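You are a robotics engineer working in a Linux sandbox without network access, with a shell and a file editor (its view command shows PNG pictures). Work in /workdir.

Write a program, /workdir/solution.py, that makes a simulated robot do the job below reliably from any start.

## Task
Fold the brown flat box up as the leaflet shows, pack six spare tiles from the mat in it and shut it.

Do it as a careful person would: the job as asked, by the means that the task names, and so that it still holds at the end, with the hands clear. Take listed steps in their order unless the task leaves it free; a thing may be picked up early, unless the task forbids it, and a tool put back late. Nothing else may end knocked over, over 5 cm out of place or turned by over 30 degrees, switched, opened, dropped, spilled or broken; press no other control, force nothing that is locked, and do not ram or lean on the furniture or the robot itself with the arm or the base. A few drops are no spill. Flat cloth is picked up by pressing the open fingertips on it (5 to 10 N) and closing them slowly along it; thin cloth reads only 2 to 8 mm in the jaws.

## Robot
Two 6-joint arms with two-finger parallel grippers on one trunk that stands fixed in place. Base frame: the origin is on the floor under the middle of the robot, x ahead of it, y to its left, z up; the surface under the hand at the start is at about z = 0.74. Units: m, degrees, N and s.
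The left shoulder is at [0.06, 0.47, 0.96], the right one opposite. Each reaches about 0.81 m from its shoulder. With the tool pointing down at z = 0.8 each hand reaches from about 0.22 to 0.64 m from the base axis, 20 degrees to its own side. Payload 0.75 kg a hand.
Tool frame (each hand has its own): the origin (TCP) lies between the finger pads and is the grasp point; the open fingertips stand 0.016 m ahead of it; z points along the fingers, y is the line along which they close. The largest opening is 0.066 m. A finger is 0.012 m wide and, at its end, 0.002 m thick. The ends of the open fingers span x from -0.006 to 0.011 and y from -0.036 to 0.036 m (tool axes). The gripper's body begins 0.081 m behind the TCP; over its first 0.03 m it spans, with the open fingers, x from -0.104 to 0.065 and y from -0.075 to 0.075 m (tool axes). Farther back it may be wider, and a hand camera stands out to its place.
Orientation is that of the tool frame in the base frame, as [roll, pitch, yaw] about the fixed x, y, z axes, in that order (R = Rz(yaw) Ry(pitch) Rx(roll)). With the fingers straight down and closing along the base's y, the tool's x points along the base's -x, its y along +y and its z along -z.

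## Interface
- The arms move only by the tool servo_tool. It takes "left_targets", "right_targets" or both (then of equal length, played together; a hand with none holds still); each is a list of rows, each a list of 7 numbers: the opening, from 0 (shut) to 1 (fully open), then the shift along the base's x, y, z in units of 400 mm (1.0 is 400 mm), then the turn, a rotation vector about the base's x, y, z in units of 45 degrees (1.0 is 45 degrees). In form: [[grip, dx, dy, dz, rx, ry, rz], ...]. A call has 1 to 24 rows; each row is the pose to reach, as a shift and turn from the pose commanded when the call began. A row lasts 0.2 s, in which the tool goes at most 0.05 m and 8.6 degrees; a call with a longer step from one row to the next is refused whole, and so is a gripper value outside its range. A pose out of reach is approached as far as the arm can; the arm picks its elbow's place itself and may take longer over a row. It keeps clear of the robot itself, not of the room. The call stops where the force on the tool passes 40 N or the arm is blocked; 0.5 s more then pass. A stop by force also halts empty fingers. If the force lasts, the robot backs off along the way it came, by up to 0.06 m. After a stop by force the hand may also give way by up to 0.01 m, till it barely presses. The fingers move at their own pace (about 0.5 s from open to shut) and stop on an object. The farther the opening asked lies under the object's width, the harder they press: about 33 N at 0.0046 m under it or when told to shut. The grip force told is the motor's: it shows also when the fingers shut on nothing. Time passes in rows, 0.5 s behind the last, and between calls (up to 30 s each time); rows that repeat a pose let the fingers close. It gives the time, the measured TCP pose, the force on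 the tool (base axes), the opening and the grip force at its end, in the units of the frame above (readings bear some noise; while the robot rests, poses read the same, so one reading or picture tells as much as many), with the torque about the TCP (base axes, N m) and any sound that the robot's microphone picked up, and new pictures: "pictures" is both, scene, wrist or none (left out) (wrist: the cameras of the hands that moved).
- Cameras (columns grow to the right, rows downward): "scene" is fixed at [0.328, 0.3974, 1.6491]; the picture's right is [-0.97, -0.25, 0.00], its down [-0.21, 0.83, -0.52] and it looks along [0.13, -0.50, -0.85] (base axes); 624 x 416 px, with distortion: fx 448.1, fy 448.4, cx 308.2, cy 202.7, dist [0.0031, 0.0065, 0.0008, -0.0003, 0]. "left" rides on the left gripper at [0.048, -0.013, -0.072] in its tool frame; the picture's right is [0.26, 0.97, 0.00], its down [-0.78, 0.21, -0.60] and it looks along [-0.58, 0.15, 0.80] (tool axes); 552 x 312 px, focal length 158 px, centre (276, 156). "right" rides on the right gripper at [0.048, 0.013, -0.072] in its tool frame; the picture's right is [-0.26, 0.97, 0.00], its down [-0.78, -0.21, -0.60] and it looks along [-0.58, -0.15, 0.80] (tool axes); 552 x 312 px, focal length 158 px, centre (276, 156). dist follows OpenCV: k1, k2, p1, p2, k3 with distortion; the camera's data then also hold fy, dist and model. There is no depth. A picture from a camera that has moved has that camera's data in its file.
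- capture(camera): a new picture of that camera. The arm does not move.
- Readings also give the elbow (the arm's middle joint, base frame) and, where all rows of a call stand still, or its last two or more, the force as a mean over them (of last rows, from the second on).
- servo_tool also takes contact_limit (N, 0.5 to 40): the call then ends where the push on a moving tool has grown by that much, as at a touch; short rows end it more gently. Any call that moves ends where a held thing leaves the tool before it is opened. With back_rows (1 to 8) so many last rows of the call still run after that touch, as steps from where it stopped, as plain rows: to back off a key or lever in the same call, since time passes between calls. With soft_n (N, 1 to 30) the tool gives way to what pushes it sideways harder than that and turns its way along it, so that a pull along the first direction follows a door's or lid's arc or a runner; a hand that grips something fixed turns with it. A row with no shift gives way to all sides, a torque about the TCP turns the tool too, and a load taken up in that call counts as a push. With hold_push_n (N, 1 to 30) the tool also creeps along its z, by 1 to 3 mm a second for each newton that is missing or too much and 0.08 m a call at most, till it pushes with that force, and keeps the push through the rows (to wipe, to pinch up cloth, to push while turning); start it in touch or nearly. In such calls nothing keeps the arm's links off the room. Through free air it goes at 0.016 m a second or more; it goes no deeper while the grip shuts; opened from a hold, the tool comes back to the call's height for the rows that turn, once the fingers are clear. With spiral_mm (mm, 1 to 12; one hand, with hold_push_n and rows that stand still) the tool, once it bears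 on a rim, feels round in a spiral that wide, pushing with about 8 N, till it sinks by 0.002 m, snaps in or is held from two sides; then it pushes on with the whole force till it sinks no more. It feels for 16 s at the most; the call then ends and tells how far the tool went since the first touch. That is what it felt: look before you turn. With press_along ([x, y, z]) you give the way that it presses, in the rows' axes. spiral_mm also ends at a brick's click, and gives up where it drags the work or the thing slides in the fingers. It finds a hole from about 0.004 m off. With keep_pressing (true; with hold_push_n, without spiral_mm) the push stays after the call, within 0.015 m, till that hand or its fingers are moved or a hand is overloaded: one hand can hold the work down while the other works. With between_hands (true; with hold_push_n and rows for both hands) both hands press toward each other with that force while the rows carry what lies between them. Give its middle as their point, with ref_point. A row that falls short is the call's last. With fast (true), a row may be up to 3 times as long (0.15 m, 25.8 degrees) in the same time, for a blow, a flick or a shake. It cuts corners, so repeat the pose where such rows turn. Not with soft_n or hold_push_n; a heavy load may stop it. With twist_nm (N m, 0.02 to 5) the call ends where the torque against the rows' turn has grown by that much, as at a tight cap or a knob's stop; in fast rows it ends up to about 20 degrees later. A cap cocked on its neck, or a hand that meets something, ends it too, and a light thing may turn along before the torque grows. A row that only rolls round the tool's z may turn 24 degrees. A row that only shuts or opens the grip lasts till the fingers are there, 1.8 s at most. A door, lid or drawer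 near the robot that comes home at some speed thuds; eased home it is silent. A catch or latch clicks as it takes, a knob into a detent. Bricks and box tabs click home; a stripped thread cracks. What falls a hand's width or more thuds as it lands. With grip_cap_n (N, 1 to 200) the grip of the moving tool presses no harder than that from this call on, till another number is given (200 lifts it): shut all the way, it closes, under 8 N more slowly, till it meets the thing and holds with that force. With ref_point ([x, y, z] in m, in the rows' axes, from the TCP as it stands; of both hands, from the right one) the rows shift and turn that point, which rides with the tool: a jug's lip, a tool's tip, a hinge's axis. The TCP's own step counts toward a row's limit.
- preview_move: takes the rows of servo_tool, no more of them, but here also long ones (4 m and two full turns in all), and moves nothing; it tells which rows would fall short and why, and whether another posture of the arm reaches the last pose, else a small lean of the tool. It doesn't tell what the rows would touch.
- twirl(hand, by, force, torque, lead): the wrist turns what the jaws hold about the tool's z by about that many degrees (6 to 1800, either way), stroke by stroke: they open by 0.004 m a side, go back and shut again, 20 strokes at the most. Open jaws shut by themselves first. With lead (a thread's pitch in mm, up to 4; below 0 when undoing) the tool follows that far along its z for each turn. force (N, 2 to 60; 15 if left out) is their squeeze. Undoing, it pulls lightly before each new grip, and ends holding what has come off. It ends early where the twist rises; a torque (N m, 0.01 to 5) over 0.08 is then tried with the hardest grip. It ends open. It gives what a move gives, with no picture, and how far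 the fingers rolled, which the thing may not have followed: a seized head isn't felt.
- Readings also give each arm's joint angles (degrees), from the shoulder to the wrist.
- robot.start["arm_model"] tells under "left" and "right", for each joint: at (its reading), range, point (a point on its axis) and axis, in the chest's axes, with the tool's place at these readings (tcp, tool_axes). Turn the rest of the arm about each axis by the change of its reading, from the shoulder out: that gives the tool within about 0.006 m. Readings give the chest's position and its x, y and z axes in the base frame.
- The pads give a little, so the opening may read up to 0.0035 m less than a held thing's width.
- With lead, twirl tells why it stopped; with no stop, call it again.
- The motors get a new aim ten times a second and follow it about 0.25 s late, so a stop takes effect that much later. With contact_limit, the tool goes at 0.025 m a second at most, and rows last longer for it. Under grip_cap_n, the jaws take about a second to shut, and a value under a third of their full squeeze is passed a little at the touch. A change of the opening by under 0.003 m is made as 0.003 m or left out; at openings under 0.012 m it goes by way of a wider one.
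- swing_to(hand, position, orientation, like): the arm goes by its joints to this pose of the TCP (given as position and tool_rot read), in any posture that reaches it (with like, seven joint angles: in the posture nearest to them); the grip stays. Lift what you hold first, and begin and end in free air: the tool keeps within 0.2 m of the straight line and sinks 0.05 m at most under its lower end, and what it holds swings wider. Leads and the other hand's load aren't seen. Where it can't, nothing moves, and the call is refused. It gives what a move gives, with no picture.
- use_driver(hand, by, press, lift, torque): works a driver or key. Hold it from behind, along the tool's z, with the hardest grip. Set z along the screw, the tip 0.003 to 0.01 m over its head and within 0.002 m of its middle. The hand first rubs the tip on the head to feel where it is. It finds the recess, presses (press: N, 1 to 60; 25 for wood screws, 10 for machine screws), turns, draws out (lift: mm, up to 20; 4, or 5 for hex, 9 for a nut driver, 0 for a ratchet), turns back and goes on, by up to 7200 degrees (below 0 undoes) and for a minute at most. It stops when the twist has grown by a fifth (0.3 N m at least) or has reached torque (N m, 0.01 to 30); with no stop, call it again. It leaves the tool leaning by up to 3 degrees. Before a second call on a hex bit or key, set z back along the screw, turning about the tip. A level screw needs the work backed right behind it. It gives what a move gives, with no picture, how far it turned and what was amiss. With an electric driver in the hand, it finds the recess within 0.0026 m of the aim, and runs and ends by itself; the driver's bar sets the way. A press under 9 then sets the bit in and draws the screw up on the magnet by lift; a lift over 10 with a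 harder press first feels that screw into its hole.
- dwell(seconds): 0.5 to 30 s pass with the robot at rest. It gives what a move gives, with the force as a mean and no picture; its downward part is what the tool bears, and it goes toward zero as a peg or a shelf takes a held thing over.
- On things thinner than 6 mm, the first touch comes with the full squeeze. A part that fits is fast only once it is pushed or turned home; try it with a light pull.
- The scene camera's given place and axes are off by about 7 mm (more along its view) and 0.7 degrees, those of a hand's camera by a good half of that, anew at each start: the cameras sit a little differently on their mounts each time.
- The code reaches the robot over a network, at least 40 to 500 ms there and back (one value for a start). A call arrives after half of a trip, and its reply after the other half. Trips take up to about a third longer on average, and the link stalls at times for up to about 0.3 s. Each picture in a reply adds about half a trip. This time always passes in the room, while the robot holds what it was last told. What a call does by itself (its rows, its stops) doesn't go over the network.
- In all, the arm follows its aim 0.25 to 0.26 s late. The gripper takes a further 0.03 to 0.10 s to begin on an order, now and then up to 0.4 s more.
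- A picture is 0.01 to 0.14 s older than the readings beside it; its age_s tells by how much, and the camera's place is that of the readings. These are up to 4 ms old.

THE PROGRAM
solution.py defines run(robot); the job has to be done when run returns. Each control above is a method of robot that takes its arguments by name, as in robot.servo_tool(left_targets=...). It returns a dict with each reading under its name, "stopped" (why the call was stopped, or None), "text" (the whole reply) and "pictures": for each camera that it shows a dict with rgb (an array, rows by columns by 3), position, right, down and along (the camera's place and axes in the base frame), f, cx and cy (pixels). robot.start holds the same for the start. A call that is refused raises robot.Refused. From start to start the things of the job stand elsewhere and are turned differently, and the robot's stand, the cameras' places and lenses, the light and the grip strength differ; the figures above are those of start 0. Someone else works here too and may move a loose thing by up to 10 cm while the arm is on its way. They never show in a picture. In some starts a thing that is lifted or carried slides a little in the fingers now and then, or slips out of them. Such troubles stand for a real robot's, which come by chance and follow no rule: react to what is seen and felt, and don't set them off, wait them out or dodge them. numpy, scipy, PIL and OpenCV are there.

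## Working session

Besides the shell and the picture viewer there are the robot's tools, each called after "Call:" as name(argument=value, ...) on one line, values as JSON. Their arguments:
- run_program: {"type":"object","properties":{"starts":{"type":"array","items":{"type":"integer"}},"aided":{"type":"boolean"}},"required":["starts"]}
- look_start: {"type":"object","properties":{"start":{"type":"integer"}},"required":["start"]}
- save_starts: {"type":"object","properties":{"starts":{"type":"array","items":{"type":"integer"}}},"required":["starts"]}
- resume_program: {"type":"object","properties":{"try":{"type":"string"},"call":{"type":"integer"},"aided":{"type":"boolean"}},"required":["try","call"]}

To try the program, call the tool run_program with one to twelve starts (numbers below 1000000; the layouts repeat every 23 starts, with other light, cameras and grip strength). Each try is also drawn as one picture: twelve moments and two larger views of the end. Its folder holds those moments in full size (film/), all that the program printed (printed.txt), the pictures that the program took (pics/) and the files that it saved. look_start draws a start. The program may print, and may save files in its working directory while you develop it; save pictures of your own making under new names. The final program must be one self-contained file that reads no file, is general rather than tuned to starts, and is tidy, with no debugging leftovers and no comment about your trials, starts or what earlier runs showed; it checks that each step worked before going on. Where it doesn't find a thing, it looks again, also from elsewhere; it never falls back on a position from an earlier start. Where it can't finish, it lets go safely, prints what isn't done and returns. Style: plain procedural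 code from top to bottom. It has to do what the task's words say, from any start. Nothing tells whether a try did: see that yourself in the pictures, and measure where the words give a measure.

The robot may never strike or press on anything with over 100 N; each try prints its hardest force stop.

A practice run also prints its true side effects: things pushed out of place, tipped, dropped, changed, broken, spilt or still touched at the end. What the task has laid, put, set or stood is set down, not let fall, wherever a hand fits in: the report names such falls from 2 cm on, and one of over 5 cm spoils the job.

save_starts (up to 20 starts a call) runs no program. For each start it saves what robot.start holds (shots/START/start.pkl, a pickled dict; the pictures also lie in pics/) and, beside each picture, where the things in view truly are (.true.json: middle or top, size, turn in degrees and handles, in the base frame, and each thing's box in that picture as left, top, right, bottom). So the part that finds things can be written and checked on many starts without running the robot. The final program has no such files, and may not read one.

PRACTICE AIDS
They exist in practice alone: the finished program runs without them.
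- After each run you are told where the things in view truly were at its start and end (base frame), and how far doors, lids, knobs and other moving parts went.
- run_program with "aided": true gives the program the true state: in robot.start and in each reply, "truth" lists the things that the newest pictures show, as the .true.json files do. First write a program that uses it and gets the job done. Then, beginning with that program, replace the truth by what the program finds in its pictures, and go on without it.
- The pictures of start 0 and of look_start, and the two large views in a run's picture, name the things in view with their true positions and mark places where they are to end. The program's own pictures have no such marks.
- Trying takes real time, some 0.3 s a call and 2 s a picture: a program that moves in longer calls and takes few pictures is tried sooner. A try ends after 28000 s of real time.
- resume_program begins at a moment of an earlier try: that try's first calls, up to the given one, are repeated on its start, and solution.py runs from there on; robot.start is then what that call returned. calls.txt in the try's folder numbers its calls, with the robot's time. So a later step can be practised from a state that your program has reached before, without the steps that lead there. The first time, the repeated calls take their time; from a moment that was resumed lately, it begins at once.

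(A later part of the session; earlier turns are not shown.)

```bash
cd /workdir && python3 lastcheck.py 098; cat lastcheck.py; cat b2.sh; ls runs | tail -40
```

```text
import sys,glob,json,os
import numpy as np
from PIL import Image, ImageDraw
run=sys.argv[1]
ims=[]
for d in sorted(glob.glob(f'runs/{run}_start*')):
    fs=sorted(glob.glob(d+'/pics/*_right.json'),key=lambda f:int(os.path.basename(f).split('_')[0]))
    sel=[]
    for f in fs:
        j=json.load(open(f))
        p=j.get('position'); a=j.get('along')
        if 0.98<p[2]<1.02 and a[2]<-0.72 and a[0]>0.45 and -0.27<p[1]<-0.15: sel.append(f)
    f=sel[-1]
    im=Image.open(f.replace('.json','.png')).convert('RGB').crop((130,0,390,200)).resize((390,300),Image.LANCZOS)
    ImageDraw.Draw(im).text((4,284),os.path.basename(d)+' '+os.path.basename(f)+' n=%d'%len(sel),fill=(255,255,0))
    ims.append(im)
W=Image.new('RGB',(390*4,300*((len(ims)+3)//4)))
for i,im in enumerate(ims): W.paste(im,(390*(i%4),300*(i//4)))
W.save('/tmp/lastcheck.png')
#!/bin/sh
# only what went amiss
for d in runs/$1*; do echo "== $d"; grep -E "MARK [0-9]+ STEP 1[23]|MISHAP|FAILED|UNFIN|NOFIT|FIX box|STOPPED|SABOTAGE \(|lid seen|force on" $d/log.txt | sed -E 's/ F \[.*//; s/MARK ([0-9]*) STEP ([0-9]*) .* (t[0-9]*)$/#\2@\1/; s/a move was cut short: //; s/ \(the readings.*//; s/; the commanded.*//; s/^ *//; s/stopped in row [0-9]* //; s/the force on the tool passed its limit at//' | grep -v "^call" | cut -c1-${2:-70} | tr '\n' '|'; echo; done
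096_start125
096_start128
096_start129
096_start131
096_start133
096_start135
096_start137
096_start138
097_start122
097_start200
097_start201
097_start202
097_start203
097_start204
097_start205
097_start206
097_start207
097_start208
097_start209
097_start210
098_start211
098_start212
098_start213
098_start214
098_start215
098_start216
098_start217
098_start218
098_start219
098_start220
098_start221
098_start222
099_start207
099_start220
099_start243
099_start266
099_start300
099_start301
099_start302
099_start303Traceback (most recent call last):
  File "/workdir/lastcheck.py", line 13, in <module>
    f=sel[-1]
      ~~~^^^^
IndexError: list index out of range
```

```bash
cd /workdir && sed -i 's/^    f=sel\[-1\]/    if not sel: continue\n    f=sel[-1]/' lastcheck.py && python3 lastcheck.py 098 && echo ok
```

```text
ok
```

View /tmp/lastcheck.png

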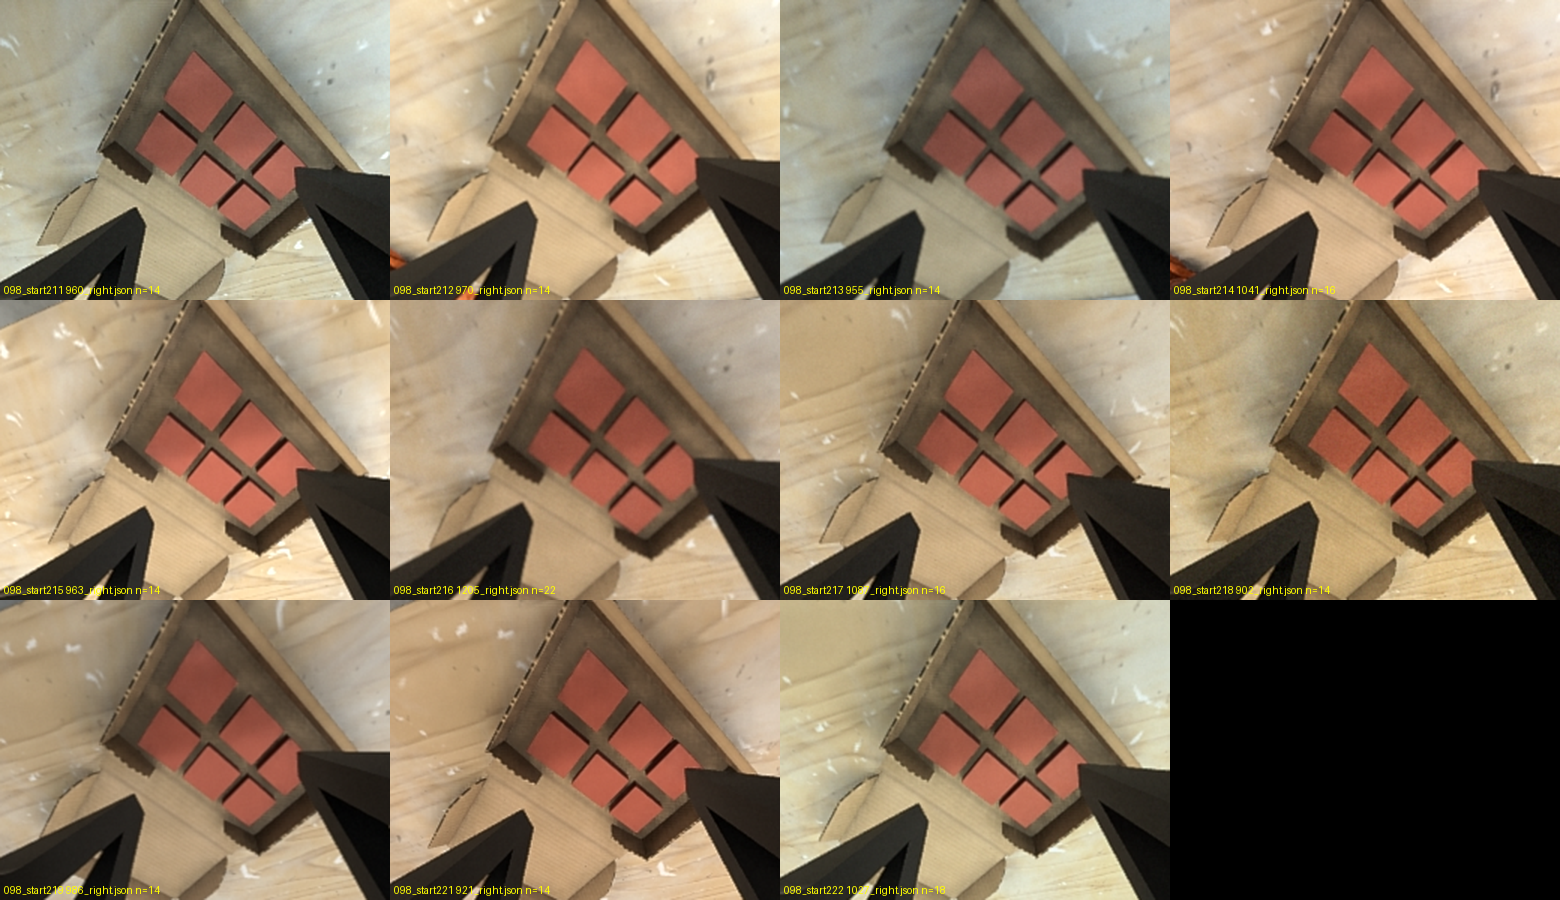

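```bash
cd /workdir && sed -n '/STEP 6/,$p' runs/099_start220/log.txt | grep -v "^   miss" | cut -c1-210 | head -150
```

```text
MARK 376 STEP 6 creasing the rim t625
386 t640 deep F [-3 -1  3] gap 5.8/29 tip [  -1 -111   18] rim=51(22) front=26(30) box[ 0 -1]-1 t0
388 t645 curled F [ 6  0 12] gap 2.8/33 tip [   5 -108   15] inner=12(11) rim=105(22) front=15(30) box[  0 -10]+0 t0
391 t650 released F [ 1  0 -3] gap 40.2/0 tip [  0 -83  82] inner=1(11) rim=56(22) front=25(30) box[  4 -14]-1 t0
MARK 391 STEP 7 rolling the front wall over t650
402 t669 moved F [ 0  0 -3] gap 62.0/0 tip [105  -4  71] sideR=76(74) front=24(45) rim=56(58) box[ 0 -4]-1 t0
419 t691 lean F [-1  0  3] gap 34.4/0 tip [ -50 -133   22] rim=67(58) fearL=82(80) sideR=76(76) box[-1  0]+0 t0
421 t693 lean F [  0 -10   4] gap 34.2/0 tip [ -50 -115   34] rim=78(58) front=50(45) box[-1  0]+0 t0
423 t694 lean F [ 0 -9  2] gap 34.2/0 tip [-49 -99  39] fearL=87(80) front=69(45) fearR=87(84) box[-1  0]+0 t0
425 t696 lean F [  1 -10   3] gap 39.8/0 tip [-50 -83  43] fearL=100(80) rim=71(58) front=81(45) fearR=99(84) box[-1  0]+0 t0
427 t697 lean F [ 1 -9  4] gap 39.8/0 tip [-50 -72  42] fearL=112(80) front=90(45) fearR=112(84) sideR=78(76) sideL=78(84) box[-1  0]+0 t0
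431 t700 lean F [ 1 -9 15] gap 39.8/0 tip [-51 -64  39] fearL=119(80) inner=6(10) front=94(45) fearR=119(84) sideR=81(76) sideL=81(84) box[-1  0]+0 t0
435 t706 lean F [-1  1  4] gap 34.8/1 tip [-51 -97  43] fearL=83(80) rim=77(58) inner=3(10) front=64(45) sideR=76(76) fearR=83(84) box[-1  0]+0 t0
437 t708 lean F [ 1 -9  3] gap 39.6/0 tip [-51 -81  43] fearL=103(80) rim=70(58) front=83(45) fearR=103(84) box[-1  0]+0 t0
439 t709 lean F [ 0 -9  4] gap 39.6/0 tip [-50 -70  43] fearL=112(80) front=90(45) fearR=113(84) sideL=78(84) box[-1  0]+0 t0
443 t712 lean F [-1  8  4] gap 40.2/2 tip [-51 -63  40] fearL=119(80) inner=6(10) front=94(45) fearR=119(84) sideR=81(76) sideL=81(84) box[-1  0]+0 t0
447 t715 lean F [-3  8  6] gap 40.6/3 tip [-51 -65  37] rim=78(58) front=90(45) sideR=84(76) sideL=84(84) box[-1  0]+0 t0
450 t717 gripping F [-4  3  9] gap 30.8/8 tip [-51 -72  36] fearL=105(80) rim=97(58) fearR=105(84) sideR=90(76) sideL=90(84) front=76(45) box[0 0]+0 t0
456 t728 down F [ 8  4 23] gap 55.6/2 tip [ 55 -68  42] rim=90(84) front=78(78) inner=21(21) sideR=92(91) sideL=92(91) box[ 1 -1]-1 t0
457 t728 squeezed F [ 8  4 23] gap 55.6/2 tip [ 55 -68  42]  box[ 1 -1]-1 t0
   FIX 467 sideL 76 85
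480 t761 lean F [ 0 -5  0] gap 36.0/0 tip [ -49 -134   24] rim=57(58) fearL=83(83) front=54(45) inner=10(10) sideR=76(79) fearR=83(81) box[0 0]-1 t0
482 t763 lean F [ 0 -7  1] gap 36.0/0 tip [ -49 -114   37]  box[0 0]-1 t0
484 t765 lean F [ 0 -5  1] gap 35.8/0 tip [-49 -96  43] front=73(45) box[0 0]-1 t0
486 t766 lean F [-1 -9  2] gap 38.8/0 tip [-49 -80  46] fearL=95(83) front=83(45) fearR=95(81) box[0 0]-1 t0
489 t769 lean F [ 0 -4  4] gap 39.0/0 tip [-49 -69  44] fearL=108(83) front=92(45) fearR=108(81) sideR=78(79) sideL=78(83) box[0 0]-1 t0
493 t772 lean F [2 9 4] gap 39.6/2 tip [-50 -67  39] fearL=112(83) rim=65(58) inner=14(10) fearR=112(81) sideR=81(79) sideL=81(83) box[1 0]-1 t0
498 t778 lean F [-3  7  1] gap 36.2/0 tip [-51 -96  42] fearL=82(83) rim=74(58) inner=11(10) front=62(45) sideR=76(79) fearR=83(81) box[1 0]+0 t0
500 t780 lean F [-1 -9  2] gap 38.8/0 tip [-50 -82  42] fearL=100(83) rim=69(58) front=79(45) fearR=100(81) box[1 0]+0 t0
502 t781 lean F [  0 -10   3] gap 38.8/0 tip [-49 -71  41] fearL=112(83) rim=67(58) front=88(45) fearR=112(81) sideR=78(79) sideL=78(83) box[1 0]+0 t0
506 t784 lean F [0 7 3] gap 39.2/1 tip [-49 -65  39] fearL=120(83) front=94(45) fearR=120(81) sideR=81(79) sideL=81(83) box[1 0]+0 t0
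510 t787 lean F [1 7 5] gap 39.8/3 tip [-49 -69  33] fearL=117(83) rim=82(58) front=88(45) fearR=118(81) sideR=88(79) sideL=88(83) box[1 0]+0 t0
513 t789 gripping F [2 3 7] gap 28.6/9 tip [-49 -74  35] fearL=103(83) rim=94(58) front=75(45) sideR=91(79) fearR=104(81) sideL=91(83) box[1 0]+0 t0
520 t799 down F [ 5  3 17] gap 55.6/2 tip [ 56 -72  40] rim=82(82) front=77(76) inner=35(29) sideR=92(91) sideL=92(91) box[0 0]+0 t0
522 t801 down F [ 8  1 23] gap 47.6/1 tip [ 54 -70  35] rim=56(82) front=82(76) inner=69(29) sideL=87(91) box[1 2]-1 t0
523 t801 squeezed F [ 8  1 23] gap 47.6/1 tip [ 54 -70  35]  box[1 2]-1 t0
538 t828 moved F [ 0  0 -3] gap 62.0/0 tip [103   0  67] sideR=76(76) fearR=84(82) inner=37(10) rim=57(58) front=53(45) box[ 0 -3]+0 t0
554 t849 lean F [ 0 -6  1] gap 35.6/0 tip [ -50 -134   26] fearL=82(81) box[-2  1]+0 t0
556 t851 lean F [ 1 -7  3] gap 35.6/0 tip [ -50 -115   36] front=56(45) box[-2  1]+0 t0
558 t852 lean F [ 0 -7  3] gap 35.6/0 tip [-50 -97  43] fearL=86(81) front=67(45) fearR=86(82) box[-2  1]+0 t0
562 t856 lean F [-2  3  6] gap 39.0/2 tip [-50 -79  45] fearL=94(81) front=73(45) fearR=94(82) box[-2  1]+0 t0
564 t857 lean F [ 0 -8  5] gap 38.6/0 tip [-50 -71  43] fearL=105(81) front=82(45) fearR=105(82) sideL=77(84) box[-2  1]+0 t0
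568 t861 lean F [-2  7  4] gap 39.2/3 tip [-50 -69  39] fearL=109(81) inner=41(10) fearR=108(82) sideR=80(77) sideL=80(84) box[-2  1]+0 t0
571 t865 lean F [ 1 -7  2] gap 35.6/0 tip [-51 -97  43] fearL=85(81) rim=60(58) inner=38(10) front=58(45) sideR=75(77) fearR=86(82) box[-1  1]+0 t0
573 t867 lean F [ 0 -7  3] gap 38.6/0 tip [-50 -82  46] fearL=92(81) front=66(45) fearR=93(82) box[-1  2]+0 t0
576 t869 lean F [-2 -5  6] gap 39.4/2 tip [-50 -69  43] fearL=108(81) rim=51(58) front=84(45) fearR=109(82) sideL=76(84) box[-1  2]+0 t0
580 t873 lean F [-3  7  5] gap 39.4/3 tip [-51 -71  42] fearL=105(81) inner=40(10) front=81(45) fearR=107(82) box[-1  2]+0 t0
  call 582 stopped in row 1 (left hand): the held thing left the tool; the commanded pose is now the measured one
585 t878 lean F [-2  2  4] gap 39.2/1 tip [-51 -70  38] fearL=107(81) rim=57(58) inner=42(10) fearR=109(82) sideR=82(77) sideL=82(84) box[-1  2]+0 t0
588 t880 gripping F [-3  6  5] gap 32.4/9 tip [-51 -76  33] fearL=92(81) rim=70(58) inner=50(10) front=70(45) sideR=91(77) fearR=95(82) sideL=90(84) box[-1  2]+0 t0
594 t890 down F [ 5  2 17] gap 55.2/1 tip [ 56 -76  40] rim=50(79) inner=75(30) front=73(67) sideR=91(91) sideL=90(91) box[-1  0]-1 t0
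596 t892 down F [ 7 -1 21] gap 47.2/0 tip [ 56 -73  35] rim=33(79) inner=97(30) front=78(67) box[-2  1]-1 t0
597 t892 squeezed F [ 7 -1 21] gap 47.2/0 tip [ 56 -73  35]  box[-2  1]-1 t0
621 t929 lean F [ 0 -3  1] gap 36.0/0 tip [ -49 -132   25] rim=44(58) fearL=83(82) front=54(45) inner=50(10) sideR=76(80) fearR=83(81) box[-1  0]+0 t0
623 t931 lean F [ 0 -8  2] gap 36.0/0 tip [ -50 -113   34] rim=48(58) front=61(45) box[-1  0]+0 t0
625 t933 lean F [ 0 -6  2] gap 36.0/0 tip [-50 -96  41] inner=43(10) front=67(45) box[-1  0]+0 t0
627 t934 lean F [ 0 -8  3] gap 38.8/0 tip [-50 -80  44] fearL=90(82) front=70(45) fearR=90(81) box[-1  0]+0 t0
629 t936 lean F [  0 -10   2] gap 39.0/0 tip [-50 -70  44] fearL=99(82) front=77(45) fearR=100(81) sideL=76(83) box[-1  0]+0 t0
633 t939 lean F [0 7 2] gap 39.6/3 tip [-49 -65  39] fearL=112(82) rim=48(58) inner=45(10) front=86(45) fearR=112(81) sideR=79(80) sideL=79(83) box[-1  0]+0 t0
638 t945 lean F [-3  5  8] gap 36.0/2 tip [-51 -93  43] fearL=80(82) inner=50(10) rim=56(58) front=46(45) sideR=75(80) fearR=81(81) box[-1  0]+0 t0
641 t947 lean F [-2 -7  3] gap 39.8/0 tip [-49 -81  42] fearL=100(82) front=61(45) fearR=101(81) box[-1  0]+0 t0
643 t949 lean F [  0 -10   4] gap 40.2/2 tip [-48 -72  40] fearL=112(82) front=71(45) fearR=113(81) sideR=78(80) box[-1  0]+0 t0
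645 t950 lean F [  0 -12   6] gap 39.6/2 tip [-48 -66  37] fearL=126(82) rim=53(58) front=82(45) fearR=127(81) sideR=83(80) sideL=83(83) box[-1  0]+0 t0
649 t954 lean F [ 2  4 10] gap 43.8/6 tip [-48 -63  32] fearL=120(82) inner=52(10) fearR=122(81) sideR=86(80) sideL=86(83) box[-1  0]+0 t0
652 t956 gripping F [1 3 5] gap 40.0/8 tip [-48 -68  34] fearL=110(82) rim=56(58) front=75(45) fearR=112(81) box[-1  0]+0 t0
660 t968 down F [ 7  1 22] gap 55.2/0 tip [ 54 -77  42] rim=52(77) inner=68(30) front=75(68) sideR=92(91) sideL=92(91) box[-1  2]-1 t0
661 t968 squeezed F [ 7  1 22] gap 55.2/0 tip [ 54 -77  42]  box[-1  2]-1 t0
   FIX 673 sideR 77 86
   FIX 678 sideR 77 87
678 t997 moved F [ 1  0 -2] gap 62.0/0 tip [100  -4  65] sideR=77(87) fearR=84(85) inner=49(10) rim=56(58) front=53(45) box[ 2 -1]-1 t0
   FIX 681 sideR 77 86
   FIX 688 sideR 77 86
693 t1017 lean F [ 0 -5  1] gap 36.4/0 tip [ -50 -133   25] fearL=84(85) box[-2  2]-1 t0
695 t1019 lean F [ 0 -8  2] gap 36.4/0 tip [ -50 -115   34] fearL=89(85) front=64(45) inner=46(10) fearR=90(85) box[-2  2]-1 t0
697 t1021 lean F [ 0 -7  2] gap 36.4/0 tip [-50 -97  43] fearL=87(85) rim=52(58) inner=42(10) front=67(45) fearR=87(85) box[-2  2]-1 t0
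699 t1022 lean F [ 1 -8  2] gap 39.4/0 tip [-50 -81  46] fearL=90(85) fearR=90(85) box[-2  3]-1 t0
702 t1024 lean F [  0 -10   5] gap 40.0/1 tip [-50 -72  43] fearL=102(85) rim=50(58) front=79(45) fearR=103(85) sideL=77(86) box[-2  3]-1 t0
706 t1028 lean F [-1  8  4] gap 40.2/3 tip [-50 -72  40] rim=47(58) inner=49(10) box[-2  3]-1 t0
709 t1032 lean F [ 0 -7  1] gap 34.8/0 tip [-50 -97  43] fearL=87(85) rim=56(58) front=54(45) sideR=75(86) fearR=86(85) box[-2  3]+0 t0
711 t1034 lean F [ 0 -8  2] gap 41.2/0 tip [-49 -82  45] fearL=95(85) rim=53(58) front=63(45) fearR=94(85) box[-1  3]+0 t0
713 t1035 lean F [  0 -10   3] gap 41.2/1 tip [-50 -75  44] fearL=102(85) rim=50(58) front=73(45) fearR=102(85) box[-1  3]+0 t0
717 t1038 lean F [0 7 7] gap 42.2/4 tip [-50 -70  40] fearL=112(85) front=80(45) fearR=111(85) box[-1  3]+0 t0
  call 720 stopped in row 1 (left hand): the held thing left the tool; the commanded pose is now the measured one
722 t1044 lean F [ 2 -2 11] gap 40.0/5 tip [-50 -72  35] fearL=109(85) rim=53(58) inner=55(10) front=76(45) sideR=85(86) fearR=109(85) sideL=85(86) box[-1  3]+0 t0
725 t1046 gripping F [-1  7  5] gap 34.2/9 tip [-50 -79  33] fearL=93(85) rim=60(58) inner=61(10) front=66(45) sideR=91(86) fearR=92(85) sideL=91(86) box[-1  3]+0 t0
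   FIX 729 rim 59 78
   FIX 729 inner 62 32
734 t1058 down F [ 6  2 19] gap 55.2/2 tip [ 56 -78  41] rim=40(78) inner=84(32) front=69(64) sideR=91(91) sideL=91(91) box[-1  0]+0 t0
  call 735 stopped in row 2 (right hand): the force on the tool passed its limit at 49 N (the readings are from after the stop); the commanded pose is now the measured one
MISHAP 735 a move was cut short: stopped in row 2 (right hand): the force on the tool passed its limit at 49 N (the readings are from after the stop); the commanded pose is now the measured one
   FIX 752 sideR 78 86
   FIX 759 sideR 77 87
759 t1105 moved F [ 0  0 -3] gap 62.0/0 tip [101  -2  68] sideR=77(87) fearR=84(85) inner=50(10) rim=54(58) front=54(45) fearL=82(82) box[ 0 -2]+0 t0
   FIX 763 sideR 77 85
   FIX 772 sideR 77 85
777 t1128 lean F [ 0 -6  1] gap 36.0/0 tip [ -52 -135   24] sideL=77(83) box[-2  4]+0 t0
779 t1130 lean F [-1 -5  2] gap 36.0/0 tip [ -52 -115   36]  box[-2  4]+0 t0
781 t1132 lean F [ 0 -7  2] gap 36.0/0 tip [-52 -98  43]  box[-2  4]+0 t0
783 t1134 lean F [ 1 -9  2] gap 40.2/1 tip [-52 -82  44] fearL=93(81) front=64(45) fearR=94(85) box[-2  4]+0 t0
786 t1136 lean F [-1 -9  3] gap 40.2/1 tip [-52 -70  43] fearL=104(81) rim=46(58) inner=45(10) front=82(45) fearR=106(85) box[-2  4]+0 t0
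790 t1139 lean F [ -1 -10  17] gap 40.8/2 tip [-52 -64  38] fearL=116(81) rim=41(58) front=94(45) fearR=118(85) sideR=79(85) box[-2  4]+0 t0
793 t1143 lean F [ 0 -8  2] gap 34.8/0 tip [-52 -98  43] fearL=86(81) rim=55(58) inner=49(10) front=53(45) sideR=75(85) fearR=87(85) sideL=76(83) box[-2  4]+0 t0
795 t1145 lean F [-1 -9  2] gap 39.0/1 tip [-53 -81  44] fearL=97(81) rim=52(58) front=67(45) fearR=98(85) box[-2  4]+0 t0
799 t1148 lean F [-3  6  1] gap 39.2/2 tip [-53 -69  42] fearL=110(81) rim=44(58) inner=44(10) front=86(45) fearR=112(85) box[-2  4]+0 t0
803 t1151 lean F [-5 -9 14] gap 39.6/3 tip [-52 -65  38] fearL=121(81) rim=42(58) front=94(45) fearR=123(85) sideR=79(85) sideL=79(83) box[-2  4]+0 t0
807 t1154 lean F [-6 -6 13] gap 40.0/4 tip [-52 -64  37]  box[-1  3]-1 t0
810 t1156 gripping F [-6  5  9] gap 36.2/9 tip [-49 -68  38] fearL=118(81) inner=49(10) front=91(45) fearR=119(85) box[-1  3]-1 t0
820 t1172 down F [ 8  2 22] gap 55.2/2 tip [ 57 -62  43] rim=44(85) fearL=121(100) inner=57(21) front=92(85) sideR=87(91) sideL=87(91) box[0 2]-2 t0
821 t1172 squeezed F [ 8  2 22] gap 55.2/2 tip [ 57 -62  43]  box[0 2]-2 t0
   FIX 838 sideR 76 84
838 t1200 moved F [ 0  1 -3] gap 62.2/0 tip [104   1  68] sideR=76(84) fearR=84(82) inner=52(10) rim=49(58) front=54(45) fearL=82(82) box[-1 -2]-1 t0
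   FIX 842 sideL 76 85
   FIX 850 sideL 76 84
855 t1222 lean F [-1 -5  2] gap 35.6/0 tip [ -51 -133   24] sideL=76(84) box[-2  2]-1 t0
857 t1224 lean F [ 1 -7  3] gap 35.6/0 tip [ -51 -114   36] fearL=86(81) front=64(45) inner=48(10) fearR=86(81) box[-2  2]+0 t0
859 t1226 lean F [ 1 -7  2] gap 35.6/0 tip [-51 -98  42] fearL=89(81) inner=43(10) front=70(45) fearR=89(81) box[-2  2]+0 t0
861 t1228 lean F [ 1 -9  2] gap 38.6/0 tip [-50 -81  46]  box[-2  2]+0 t0
863 t1229 lean F [  1 -11   3] gap 39.0/1 tip [-51 -71  43] fearL=103(81) rim=48(58) front=80(45) fearR=103(81) box[-2  2]+0 t0
867 t1232 lean F [-2  2 10] gap 40.0/5 tip [-51 -65  38] fearL=116(81) rim=45(58) front=91(45) fearR=116(81) sideR=79(83) sideL=79(84) box[-2  2]+0 t0
871 t1237 lean F [-1  5  9] gap 36.6/3 tip [-52 -95  42] fearL=88(81) rim=55(58) inner=49(10) front=55(45) sideR=75(83) fearR=89(81) sideL=75(84) box[-2  3]+0 t0
873 t1239 lean F [ 0 -7  2] gap 39.8/0 tip [-50 -82  44] fearL=97(81) front=63(45) fearR=98(81) box[-2  3]+0 t0
875 t1240 lean F [  1 -10   3] gap 40.0/1 tip [-50 -72  42] fearL=110(81) rim=50(58) front=76(45) fearR=111(81) box[-2  3]+0 t0
878 t1242 lean F [  0 -13   7] gap 40.4/2 tip [-51 -66  37] fearL=124(81) rim=46(58) front=88(45) fearR=125(81) sideR=81(83) sideL=81(84) box[-1  3]+0 t0
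882 t1246 lean F [-2  8  5] gap 40.4/3 tip [-51 -66  37] fearL=121(81) inner=46(10) front=91(45) fearR=121(81) box[-1  2]-1 t0
885 t1247 gripping F [-2  7  7] gap 35.4/8 tip [-52 -72  37] fearL=109(81) rim=50(58) inner=53(10) front=80(45) fearR=109(81) box[-1  2]-1 t0
  call 891 stopped in row 5 (left hand): the held thing left the tool; the commanded pose is now the measured one
893 t1260 down F [-2  1  2] gap 55.2/0 tip [ 56 -73  31] fearL=89(100) rim=53(82) front=82(72) inner=82(23) sideR=89(91) sideL=89(91) box[-5  1]-1 t0
  call 894 stopped in row 2 (left hand): the held thing left the tool; the commanded pose is now the measured one
896 t1265 down F [0 1 1] gap 46.8/0 tip [ 56 -68  22] rim=72(82) front=86(72) inner=66(23) box[-4  1]-2 t0
898 t1266 down F [-1  0  2] gap 37.6/0 tip [ 55 -65  13] inner=69(23) box[-6  2]-3 t0
  call 899 stopped in row 2 (right hand): the held thing left the tool; the commanded pose is now the measured one
901 t1270 down F [ 4  1 21] gap 35.2/2 tip [ 56 -64   3] inner=72(23) box[-5  1]-2 t0
903 t1272 squeezed F [ 4  5 11] gap 8.4/22 tip [ 56 -76   4] inner=109(23) front=90(72) box[-4  3]-1 t0
MARK 910 STEP 8 seating the tabs t1284
914 t1289 above rim F [-6 -2 -2] gap 65.6/0 tip [  1 -64  83] rim=76(78) inner=103(102) front=90(89) fearL=90(90) box[-2  0]-1 t0
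  call 917 heard: click, click
917 t1293 pressed F [ 3  1 25] gap 64.8/0 tip [  2 -68  45] rim=91(78) inner=88(102) box[-2  0]-1 t0
918 t1294 let go F [ 0  1 -2] gap 65.6/0 tip [  1 -69  81]  box[-3 -2]-1 t0
MARK 918 t1294
MARK 922 end
```

```bash
cd /workdir && for s in 207 243 266 300 301 302 303; do echo == $s; sed -n '/STEP 7/,/STEP 8/p' runs/099_start$s/log.txt | grep -v "^   miss" | cut -c1-200; done | head -190
```

```text
== 207
MARK 376 STEP 7 rolling the front wall over t617
384 t632 moved F [ 1  1 -3] gap 62.0/0 tip [101   0  69] front=26(45) rim=56(58) box[ 7 -1]-1 t0
399 t657 lean F [ 1 -7  3] gap 35.8/0 tip [ -48 -135   23] rim=61(58) box[4 2]+0 t0
401 t659 lean F [ 1 -8  2] gap 35.6/0 tip [ -49 -115   35] rim=75(58) front=49(45) box[4 2]+0 t0
403 t660 lean F [  2 -10   3] gap 35.6/0 tip [-49 -97  41] front=68(45) box[5 2]+0 t0
405 t662 lean F [  1 -10   3] gap 38.4/0 tip [-50 -81  45] fearL=96(82) rim=73(58) front=79(45) fearR=91(83) box[5 2]+0 t0
407 t663 lean F [  1 -10   3] gap 38.4/0 tip [-50 -70  44] fearL=107(82) front=87(45) fearR=101(83) box[5 2]+0 t0
410 t666 lean F [-1  4  7] gap 39.4/2 tip [-51 -63  37] fearL=115(82) rim=78(58) inner=6(10) front=91(45) fearR=108(83) sideR=86(84) sideL=85(79) box[5 2]+0 t0
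413 t670 lean F [ 1 -7  3] gap 35.8/0 tip [-50 -96  43] rim=82(58) fearL=83(82) front=59(45) sideR=82(84) fearR=83(83) box[5 2]+0 t0
415 t672 lean F [ 1 -9  2] gap 38.6/0 tip [-51 -81  44] fearL=95(82) rim=74(58) front=78(45) fearR=90(83) box[5 2]+0 t0
417 t673 lean F [  0 -10   4] gap 38.6/0 tip [-51 -71  44] fearL=108(82) rim=71(58) front=87(45) fearR=102(83) sideL=79(79) box[5 2]+0 t0
421 t676 lean F [-1  4  7] gap 39.2/2 tip [-51 -64  38] fearL=116(82) rim=74(58) inner=8(10) front=92(45) fearR=109(83) sideR=85(84) sideL=84(79) box[5 2]+0 t0
423 t677 lean F [-2  1  8] gap 39.6/2 tip [-51 -65  34] rim=84(58) front=90(45) fearR=107(83) sideR=88(84) sideL=88(79) box[5 2]+0 t0
426 t679 gripping F [-1  6  5] gap 31.2/9 tip [-51 -70  34] fearL=96(82) rim=95(58) front=82(45) sideR=90(84) fearR=89(83) sideL=91(79) box[5 2]+0 t0
434 t692 down F [0 0 6] gap 54.8/0 tip [ 56 -67  35] fearR=89(100) rim=88(82) front=83(79) inner=32(26) sideR=90(91) sideL=91(91) box[3 2]+0 t0
436 t693 down F [-1 -1  5] gap 46.8/0 tip [ 55 -66  26] rim=83(82) inner=48(26) box[2 2]+0 t0
  call 437 stopped in row 2 (left hand): the held thing left the tool; the commanded pose is now the measured one
439 t697 down F [-1  0  5] gap 37.2/0 tip [ 54 -64  14] rim=97(82) front=88(79) inner=44(26) box[1 3]-2 t0
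441 t699 down F [ 0 -2  8] gap 35.2/0 tip [ 55 -67   5] inner=51(26) box[1 3]-2 t0
443 t702 squeezed F [ 4  6 13] gap 8.4/31 tip [ 54 -77   5] rim=72(82) inner=108(26) box[1 3]-2 t0
MARK 449 STEP 8 seating the tabs t712
== 243
MARK 422 STEP 7 rolling the front wall over t698
432 t715 moved F [ 0  0 -3] gap 61.7/0 tip [105   0  69] sideR=84(79) front=22(45) inner=1(10) rim=59(58) box[-2 -4]+0 t0
449 t735 lean F [ 0 -7  2] gap 34.9/0 tip [ -50 -134   24] rim=62(58) sideR=83(82) box[0 0]+0 t0
451 t737 lean F [ 1 -8  4] gap 34.7/0 tip [ -50 -114   34] rim=78(58) front=45(45) box[0 0]+0 t0
453 t738 lean F [ 1 -9  2] gap 34.7/0 tip [-50 -98  40] front=63(45) box[0 0]+0 t0
455 t740 lean F [ 0 -9  1] gap 40.3/0 tip [-51 -81  45] fearL=88(80) front=70(45) box[0 0]+0 t0
457 t742 lean F [  0 -10   3] gap 40.3/0 tip [-51 -71  44] fearL=98(80) front=77(45) fearR=93(83) box[0 0]+0 t0
461 t744 lean F [-1  2  7] gap 41.0/1 tip [-51 -65  36] fearL=107(80) rim=87(58) inner=5(10) front=82(45) fearR=101(83) sideR=86(82) sideL=85(84) box[0 0]+0 t0
464 t749 lean F [ 1 -7  3] gap 34.8/0 tip [-50 -97  43] fearL=83(80) rim=80(58) front=57(45) sideR=83(82) fearR=83(83) sideL=80(84) box[0 0]+0 t0
466 t751 lean F [ 0 -8  2] gap 40.5/0 tip [-50 -80  44] fearL=89(80) front=72(45) fearR=86(83) box[0 0]+0 t0
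468 t752 lean F [ 1 -9  3] gap 40.5/0 tip [-51 -70  43] fearL=99(80) front=80(45) fearR=95(83) box[0 0]+0 t0
472 t755 lean F [-2  7  2] gap 41.0/1 tip [-50 -67  34] fearL=105(80) rim=90(58) inner=6(10) fearR=98(83) sideR=88(82) sideL=87(84) box[0 0]+0 t0
474 t756 lean F [ 0 -8  5] gap 40.8/1 tip [-50 -65  34]  box[0 0]+0 t0
477 t758 gripping F [-2  9  4] gap 33.7/8 tip [-50 -70  34] fearL=91(80) rim=97(58) front=76(45) sideR=90(82) fearR=89(83) sideL=90(84) box[0 0]+0 t0
484 t769 down F [ 2  1 10] gap 55.7/1 tip [ 56 -70  36] fearR=89(100) fearL=89(100) rim=73(83) front=78(76) inner=50(28) sideR=90(91) sideL=90(91) box[0 1]-1 t0
486 t770 down F [1 0 8] gap 47.2/0 tip [ 54 -67  27] rim=61(83) front=82(76) inner=73(28) box[0 2]-2 t0
  call 487 stopped in row 2 (left hand): the held thing left the tool; the commanded pose is now the measured one
489 t774 down F [-2 -1  2] gap 35.7/1 tip [ 56 -64  12] rim=81(83) front=86(76) inner=64(28) box[-2  1]-3 t2
491 t776 down F [1 0 9] gap 36.0/0 tip [ 56 -65   4] rim=84(83) box[-2  0]-3 t0
493 t778 squeezed F [ 6  6 12] gap 8.4/28 tip [ 55 -75   4] rim=72(83) inner=109(28) front=90(76) box[-1  2]-2 t0
MARK 499 STEP 8 seating the tabs t788
== 266
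MARK 367 STEP 7 rolling the front wall over t680
376 t698 moved F [ 0  0 -3] gap 62.1/0 tip [105  -1  70] sideR=82(78) front=24(45) inner=1(10) rim=60(58) box[-2 -4]-1 t0
389 t716 lean F [ 0 -8  2] gap 36.4/0 tip [ -49 -134   24] rim=62(58) sideR=82(81) box[ 0 -1]-1 t0
391 t718 lean F [ 0 -9  3] gap 36.1/0 tip [ -49 -116   34] rim=75(58) front=46(45) box[ 0 -1]-1 t0
393 t720 lean F [ 1 -9  2] gap 36.1/0 tip [-50 -97  42] rim=78(58) front=63(45) box[ 0 -1]-1 t0
395 t722 lean F [ 0 -8  3] gap 39.0/0 tip [-51 -81  45] fearL=88(81) rim=82(58) front=69(45) box[ 0 -1]-1 t0
398 t724 lean F [-1 -8  4] gap 39.3/0 tip [-51 -70  44] fearL=99(81) front=77(45) fearR=96(84) box[ 0 -1]-1 t0
402 t728 lean F [-3  7  6] gap 40.0/2 tip [-51 -64  37] fearL=110(81) rim=85(58) inner=5(10) front=84(45) fearR=106(84) sideR=86(81) sideL=86(85) box[ 0 -1]-1 t0
405 t733 lean F [ 0 -8  2] gap 34.6/0 tip [-50 -97  43] fearL=83(81) rim=79(58) inner=3(10) front=60(45) sideR=82(81) fearR=83(84) box[ 0 -1]-1 t0
407 t736 lean F [ 1 -8  2] gap 40.3/0 tip [-51 -81  45] fearL=90(81) rim=76(58) front=75(45) fearR=87(84) box[ 0 -1]-1 t0
409 t737 lean F [ 0 -9  3] gap 40.3/0 tip [-51 -71  44] fearL=100(81) front=82(45) fearR=97(84) sideL=80(85) box[ 0 -1]-1 t0
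413 t741 lean F [-1  8  2] gap 40.8/1 tip [-50 -65  37] fearL=109(81) rim=82(58) front=87(45) fearR=105(84) sideR=86(81) sideL=85(85) box[ 1 -1]-1 t0
416 t743 lean F [-2  0  6] gap 40.8/2 tip [-51 -64  33] rim=88(58) sideR=88(81) sideL=89(85) box[ 1 -1]-1 t0
419 t745 gripping F [0 3 4] gap 29.9/9 tip [-49 -69  34] fearL=94(81) rim=96(58) inner=9(10) front=83(45) sideR=91(81) fearR=89(84) sideL=91(85) box[ 1 -1]-1 t0
426 t759 down F [0 0 6] gap 54.6/0 tip [ 57 -66  35] fearR=89(100) fearL=89(100) rim=91(85) front=84(82) inner=25(20) sideR=91(91) sideL=91(91) box[ 1 -1]-1 t0
428 t760 down F [ 0 -1  7] gap 46.5/0 tip [ 56 -65  26] rim=88(85) inner=43(20) box[ 0 -1]-2 t0
  call 429 stopped in row 2 (left hand): the held thing left the tool; the commanded pose is now the measured one
431 t764 down F [0 1 6] gap 36.9/1 tip [ 55 -65  14] rim=98(85) front=88(82) inner=46(20) box[-1  0]-3 t0
433 t766 down F [ 1  3 10] gap 34.3/2 tip [ 56 -66   4] inner=49(20) box[-3  0]-5 t0
435 t770 squeezed F [ 4  4 12] gap 8.6/31 tip [ 55 -77   4] rim=72(85) inner=108(20) box[-2  1]-4 t0
MARK 442 STEP 8 seating the tabs t782
== 300
MARK 395 STEP 7 rolling the front wall over t640
405 t656 moved F [ 1  1 -3] gap 62.1/0 tip [104   0  71] sideR=81(77) front=28(45) inner=1(10) rim=56(58) box[-3 -5]-1 t0
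421 t674 lean F [-1 -5  1] gap 35.2/0 tip [ -50 -134   24] fearL=82(80) sideR=81(79) box[-2 -3]+1 t0
423 t676 lean F [ 1 -9  2] gap 34.7/0 tip [ -50 -114   36] rim=68(58) front=50(45) box[-2 -3]+1 t0
425 t678 lean F [  0 -10   3] gap 34.7/0 tip [-50 -98  41] rim=70(58) front=67(45) box[-2 -3]+1 t0
428 t680 lean F [ 0 -6  5] gap 40.2/0 tip [-50 -79  46] fearL=94(80) front=77(45) fearR=90(83) box[-2 -3]+1 t0
430 t681 lean F [  1 -10   4] gap 40.2/0 tip [-50 -70  43] fearL=108(80) front=87(45) fearR=103(83) box[-1 -3]+1 t0
434 t684 lean F [-2  7  3] gap 41.1/2 tip [-51 -65  38] fearL=113(80) rim=78(58) inner=7(10) fearR=107(83) sideR=85(79) sideL=84(82) box[-1 -3]+1 t0
439 t690 lean F [-2  5  1] gap 35.2/0 tip [-51 -95  42] fearL=82(80) inner=2(10) front=66(45) sideR=80(79) fearR=84(83) box[-1 -2]+1 t0
441 t692 lean F [ 0 -9  4] gap 41.0/0 tip [-50 -82  41] fearL=102(80) rim=72(58) front=82(45) fearR=97(83) box[-1 -2]+1 t0
443 t694 lean F [ 0 -9  4] gap 41.0/0 tip [-50 -72  40] fearL=115(80) rim=70(58) front=92(45) fearR=111(83) sideR=82(79) sideL=80(82) box[-1 -2]+1 t0
447 t696 lean F [-1  6  5] gap 39.8/2 tip [-50 -64  38] rim=74(58) inner=6(10) sideR=84(79) sideL=83(82) box[-1 -2]+1 t0
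451 t699 lean F [-1  5  5] gap 40.2/2 tip [-50 -65  34] rim=85(58) front=90(45) sideR=88(79) sideL=88(82) box[-1 -2]+1 t0
454 t701 gripping F [-1  6  7] gap 29.4/9 tip [-50 -70  36] fearL=89(80) rim=96(58) front=79(45) fearR=89(83) sideL=90(82) box[-1 -2]+1 t0
461 t712 down F [ 2 -1  8] gap 55.0/0 tip [ 56 -69  35] fearR=89(100) fearL=89(100) rim=80(85) front=80(78) inner=42(21) sideR=90(91) sideL=90(91) box[-1 -2]+0 t0
463 t714 down F [0 0 7] gap 47.4/0 tip [ 55 -66  26] rim=71(85) front=83(78) inner=62(21) box[-1 -2]-1 t0
  call 464 stopped in row 2 (left hand): the held thing left the tool; the commanded pose is now the measured one
466 t717 down F [-2  0  2] gap 37.1/0 tip [ 56 -63  12] rim=87(85) front=87(78) inner=59(21) box[-2 -1]-1 t3
468 t719 down F [1 2 9] gap 34.9/1 tip [ 56 -64   4]  box[-1  0]-1 t1
470 t722 squeezed F [ 7 11 17] gap 22.2/20 tip [ 55 -70   4] inner=74(21) box[-2  1]-1 t0
477 t734 rocked F [-6 -5 10] gap 9.0/18 tip [ 55 -81   3] inner=104(21) rim=76(85) box[-2  8]+1 t0
MARK 479 STEP 8 seating the tabs t737
== 301
MARK 407 STEP 7 rolling the front wall over t814
418 t837 moved F [ 1  1 -3] gap 61.7/0 tip [104   0  73] sideR=82(78) inner=1(10) front=24(45) rim=63(58) fearL=83(82) box[ 2 -5]+0 t0
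433 t863 lean F [ 1 -7  3] gap 34.7/0 tip [ -50 -133   24] rim=66(58) fearL=83(80) front=26(45) box[ 1 -3]+2 t0
435 t866 lean F [ 0 -8  2] gap 34.7/0 tip [ -50 -114   34] rim=74(58) front=50(45) box[ 2 -3]+2 t0
437 t868 lean F [  1 -10   2] gap 34.7/0 tip [-50 -98  40] rim=78(58) front=65(45) box[ 2 -3]+2 t0
439 t871 lean F [ 1 -9  2] gap 40.1/0 tip [-50 -80  45] fearL=90(80) rim=81(58) front=71(45) fearR=87(85) box[ 2 -3]+2 t0
441 t873 lean F [ 2 -9  3] gap 40.3/0 tip [-51 -70  43] fearL=100(80) front=78(45) fearR=97(85) sideL=80(85) box[ 2 -3]+2 t0
445 t877 lean F [-2  6  4] gap 40.9/1 tip [-51 -65  38] fearL=108(80) rim=84(58) inner=5(10) front=83(45) fearR=104(85) sideR=84(80) sideL=83(85) box[ 2 -3]+2 t0
448 t883 lean F [ 1 -7  2] gap 34.5/0 tip [-50 -96  42] fearL=84(80) front=59(45) sideR=81(80) fearR=84(85) box[ 2 -3]+2 t0
450 t886 lean F [ 0 -8  2] gap 40.3/0 tip [-50 -80  44] fearL=91(80) rim=79(58) front=72(45) fearR=87(85) box[ 2 -3]+2 t0
452 t888 lean F [ 1 -9  3] gap 40.3/0 tip [-51 -70  44] fearL=101(80) front=80(45) fearR=97(85) sideL=80(85) box[ 2 -3]+2 t0
456 t893 lean F [-1  6  2] gap 40.7/0 tip [-51 -65  36] fearL=109(80) rim=86(58) inner=5(10) front=84(45) fearR=104(85) sideR=86(80) sideL=85(85) box[ 2 -3]+2 t0
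459 t896 lean F [-2  1  8] gap 41.0/2 tip [-51 -64  35] fearL=112(80) fearR=106(85) box[ 2 -3]+2 t0
462 t898 gripping F [0 5 6] gap 31.6/8 tip [-50 -71  34] fearL=89(80) rim=97(58) front=77(45) sideR=90(80) fearR=89(85) sideL=90(85) box[ 2 -3]+2 t0
471 t916 down F [1 1 9] gap 54.8/0 tip [ 56 -66  35] fearR=89(100) fearL=89(100) rim=78(85) front=79(78) inner=43(21) sideR=90(91) sideL=90(91) box[ 5 -2]+0 t0
473 t918 down F [0 0 6] gap 46.7/0 tip [ 56 -64  26] rim=70(85) front=82(78) inner=62(21) box[ 4 -2]-1 t0
  call 474 stopped in row 2 (left hand): the held thing left the tool; the commanded pose is now the measured one
476 t924 down F [-1  2  4] gap 37.6/0 tip [ 54 -64  16] rim=89(85) front=87(78) inner=51(21) box[ 4 -1]-4 t0
478 t926 down F [0 0 4] gap 34.4/2 tip [ 56 -64   5] inner=57(21) box[ 3 -1]-4 t0
480 t930 squeezed F [4 7 9] gap 8.4/25 tip [ 55 -74   4] rim=72(85) inner=108(21) front=90(78) box[ 5 -1]-2 t0
MARK 486 STEP 8 seating the tabs t943
== 302
MARK 471 STEP 7 rolling the front wall over t870
480 t887 moved F [ 1  0 -3] gap 61.7/0 tip [102  -3  71] sideR=83(80) inner=1(10) front=26(45) rim=60(58) box[0 1]+0 t0
496 t909 lean F [ 0 -6  1] gap 35.3/0 tip [ -48 -134   24] fearL=82(80) sideR=83(82) box[2 3]+1 t0
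498 t912 lean F [ 0 -9  3] gap 35.0/0 tip [ -49 -115   34] rim=74(58) front=48(45) box[2 3]+1 t0
500 t914 lean F [  0 -10   2] gap 35.0/0 tip [-50 -97  41] rim=81(58) front=60(45) box[2 3]+1 t0
502 t916 lean F [ 0 -9  3] gap 40.6/0 tip [-50 -81  44] fearL=88(80) rim=87(58) front=64(45) box[2 3]+1 t0
504 t918 lean F [  0 -11   3] gap 41.2/1 tip [-50 -72  44] fearL=98(80) front=71(45) fearR=91(85) box[2 3]+1 t0
508 t922 lean F [-3  5  4] gap 41.8/3 tip [-50 -64  38] fearL=112(80) rim=84(58) front=82(45) fearR=104(85) sideL=82(84) box[3 3]+1 t0
511 t927 lean F [ 0 -7  3] gap 35.0/0 tip [-51 -97  42] fearL=83(80) rim=75(58) front=62(45) fearR=84(85) box[3 3]+1 t0
513 t930 lean F [-1 -8  2] gap 40.9/0 tip [-50 -80  44] fearL=92(80) front=76(45) fearR=87(85) box[3 3]+1 t0
515 t932 lean F [  0 -10   4] gap 40.9/0 tip [-51 -71  44] fearL=101(80) front=83(45) fearR=95(85) sideL=80(84) box[3 3]+1 t0
519 t936 lean F [-2  0  7] gap 41.5/2 tip [-50 -65  38] fearL=110(80) rim=80(58) front=88(45) fearR=103(85) sideR=86(82) sideL=84(84) box[3 3]+1 t0
522 t938 lean F [-2  8  3] gap 41.5/2 tip [-50 -64  32] rim=88(58) sideR=89(82) sideL=89(84) box[3 3]+1 t0
525 t940 gripping F [0 6 5] gap 30.7/9 tip [-50 -69  34] fearL=89(80) rim=96(58) inner=8(10) front=80(45) fearR=89(85) box[3 3]+1 t0
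535 t957 down F [0 0 8] gap 54.9/0 tip [ 56 -68  37] fearR=89(100) fearL=89(100) rim=85(82) front=81(78) inner=32(27) sideR=90(91) sideL=90(91) box[1 5]+0 t0
537 t959 down F [0 1 4] gap 46.8/0 tip [ 56 -65  27] rim=77(82) front=83(78) inner=53(27) box[1 5]-1 t0
  call 538 stopped in row 2 (left hand): the held thing left the tool; the commanded pose is now the measured one
540 t963 down F [-1  1  4] gap 36.9/1 tip [ 54 -64  13] rim=94(82) front=88(78) inner=48(27) box[0 6]-3 t0
  call 541 stopped in row 2 (right hand): the held thing left the tool; the commanded pose is now the measured one
  call 542 stopped in row 2 (right hand): the held thing left the tool; the commanded pose is now the measured one
544 t970 down F [ 0 -1  6] gap 34.4/4 tip [ 55 -65   4] rim=97(82) box[0 6]-4 t0
546 t973 squeezed F [1 4 9] gap 12.1/15 tip [ 55 -75   3] rim=70(82) inner=108(27) box[1 7]-3 t0
MARK 552 STEP 8 seating the tabs t986
== 303
MARK 363 STEP 7 rolling the front wall over t701
371 t718 moved F [ 0  0 -3] gap 62.0/0 tip [104   0  70] sideR=82(78) inner=1(10) front=29(45) rim=57(58) box[-5 -4]-1 t0
386 t742 lean F [ 0 -6  2] gap 34.8/0 tip [ -50 -133   25]  box[-4 -1]-1 t0
388 t745 lean F [ 1 -8  3] gap 34.8/0 tip [ -50 -114   35] rim=68(58) front=52(45) box[-4 -1]-1 t0
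390 t747 lean F [ 0 -8  2] gap 34.8/0 tip [-51 -97  41] front=70(45) box[-4 -1]-1 t0
392 t749 lean F [ 0 -8  2] gap 38.5/0 tip [-51 -81  45] fearL=92(81) front=79(45) fearR=89(85) box[-4 -1]-1 t0
394 t751 lean F [ 1 -9  3] gap 38.6/0 tip [-52 -71  44] fearL=103(81) front=87(45) fearR=100(85) box[-4 -1]-1 t0
398 t755 lean F [-2  3  5] gap 39.3/2 tip [-51 -64  38] fearL=111(81) rim=77(58) inner=5(10) front=90(45) fearR=106(85) sideR=85(79) sideL=84(83) box[-4 -1]-1 t0
401 t760 lean F [ 0 -6  2] gap 35.7/0 tip [-51 -97  42] fearL=84(81) rim=69(58) inner=2(10) front=68(45) sideR=81(79) fearR=85(85) box[-4  0]+0 t0
403 t762 lean F [ 1 -8  3] gap 39.5/0 tip [-51 -81  44] fearL=96(81) rim=67(58) front=83(45) fearR=93(85) box[-4  0]+0 t0
405 t764 lean F [ 0 -9  3] gap 39.5/0 tip [-51 -70  43] fearL=106(81) front=90(45) fearR=102(85) sideL=80(83) box[-4  0]+0 t0
409 t769 lean F [-2  5  5] gap 40.2/2 tip [-52 -64  38] fearL=109(81) rim=75(58) inner=7(10) fearR=105(85) sideR=85(79) sideL=84(83) box[-4  0]+0 t0
411 t770 lean F [-3  2  7] gap 40.3/2 tip [-51 -66  32] fearL=106(81) rim=90(58) front=88(45) sideR=90(79) fearR=101(85) sideL=90(83) box[-4  0]+0 t0
414 t773 gripping F [-2  4  5] gap 29.0/8 tip [-49 -69  33] fearL=94(81) rim=96(58) front=85(45) inner=10(10) fearR=89(85) box[-4  0]+0 t0
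422 t787 down F [0 1 5] gap 54.7/0 tip [ 56 -65  34] fearR=89(100) fearL=89(100) rim=94(86) front=86(84) inner=20(22) sideR=91(91) sideL=91(91) box[-3 -1]+0 t0
424 t789 down F [0 0 6] gap 46.5/1 tip [ 56 -65  26] rim=98(86) inner=28(22) box[-4 -1]-1 t0
  call 425 stopped in row 2 (left hand): the held thing left the tool; the commanded pose is now the measured one
427 t793 down F [-1  1  5] gap 37.2/2 tip [ 55 -65  14] inner=42(22) box[-6  0]-4 t0
429 t795 down F [1 1 7] gap 34.8/3 tip [ 55 -66   4] inner=48(22) box[-6 -1]-5 t0
431 t798 squeezed F [ 5  8 14] gap 8.5/24 tip [ 55 -75   4] rim=72(86) inner=108(22) sideR=88(91) sideL=88(91) box[-3 -1]-3 t0
MARK 437 STEP 8 seating the tabs t810
```

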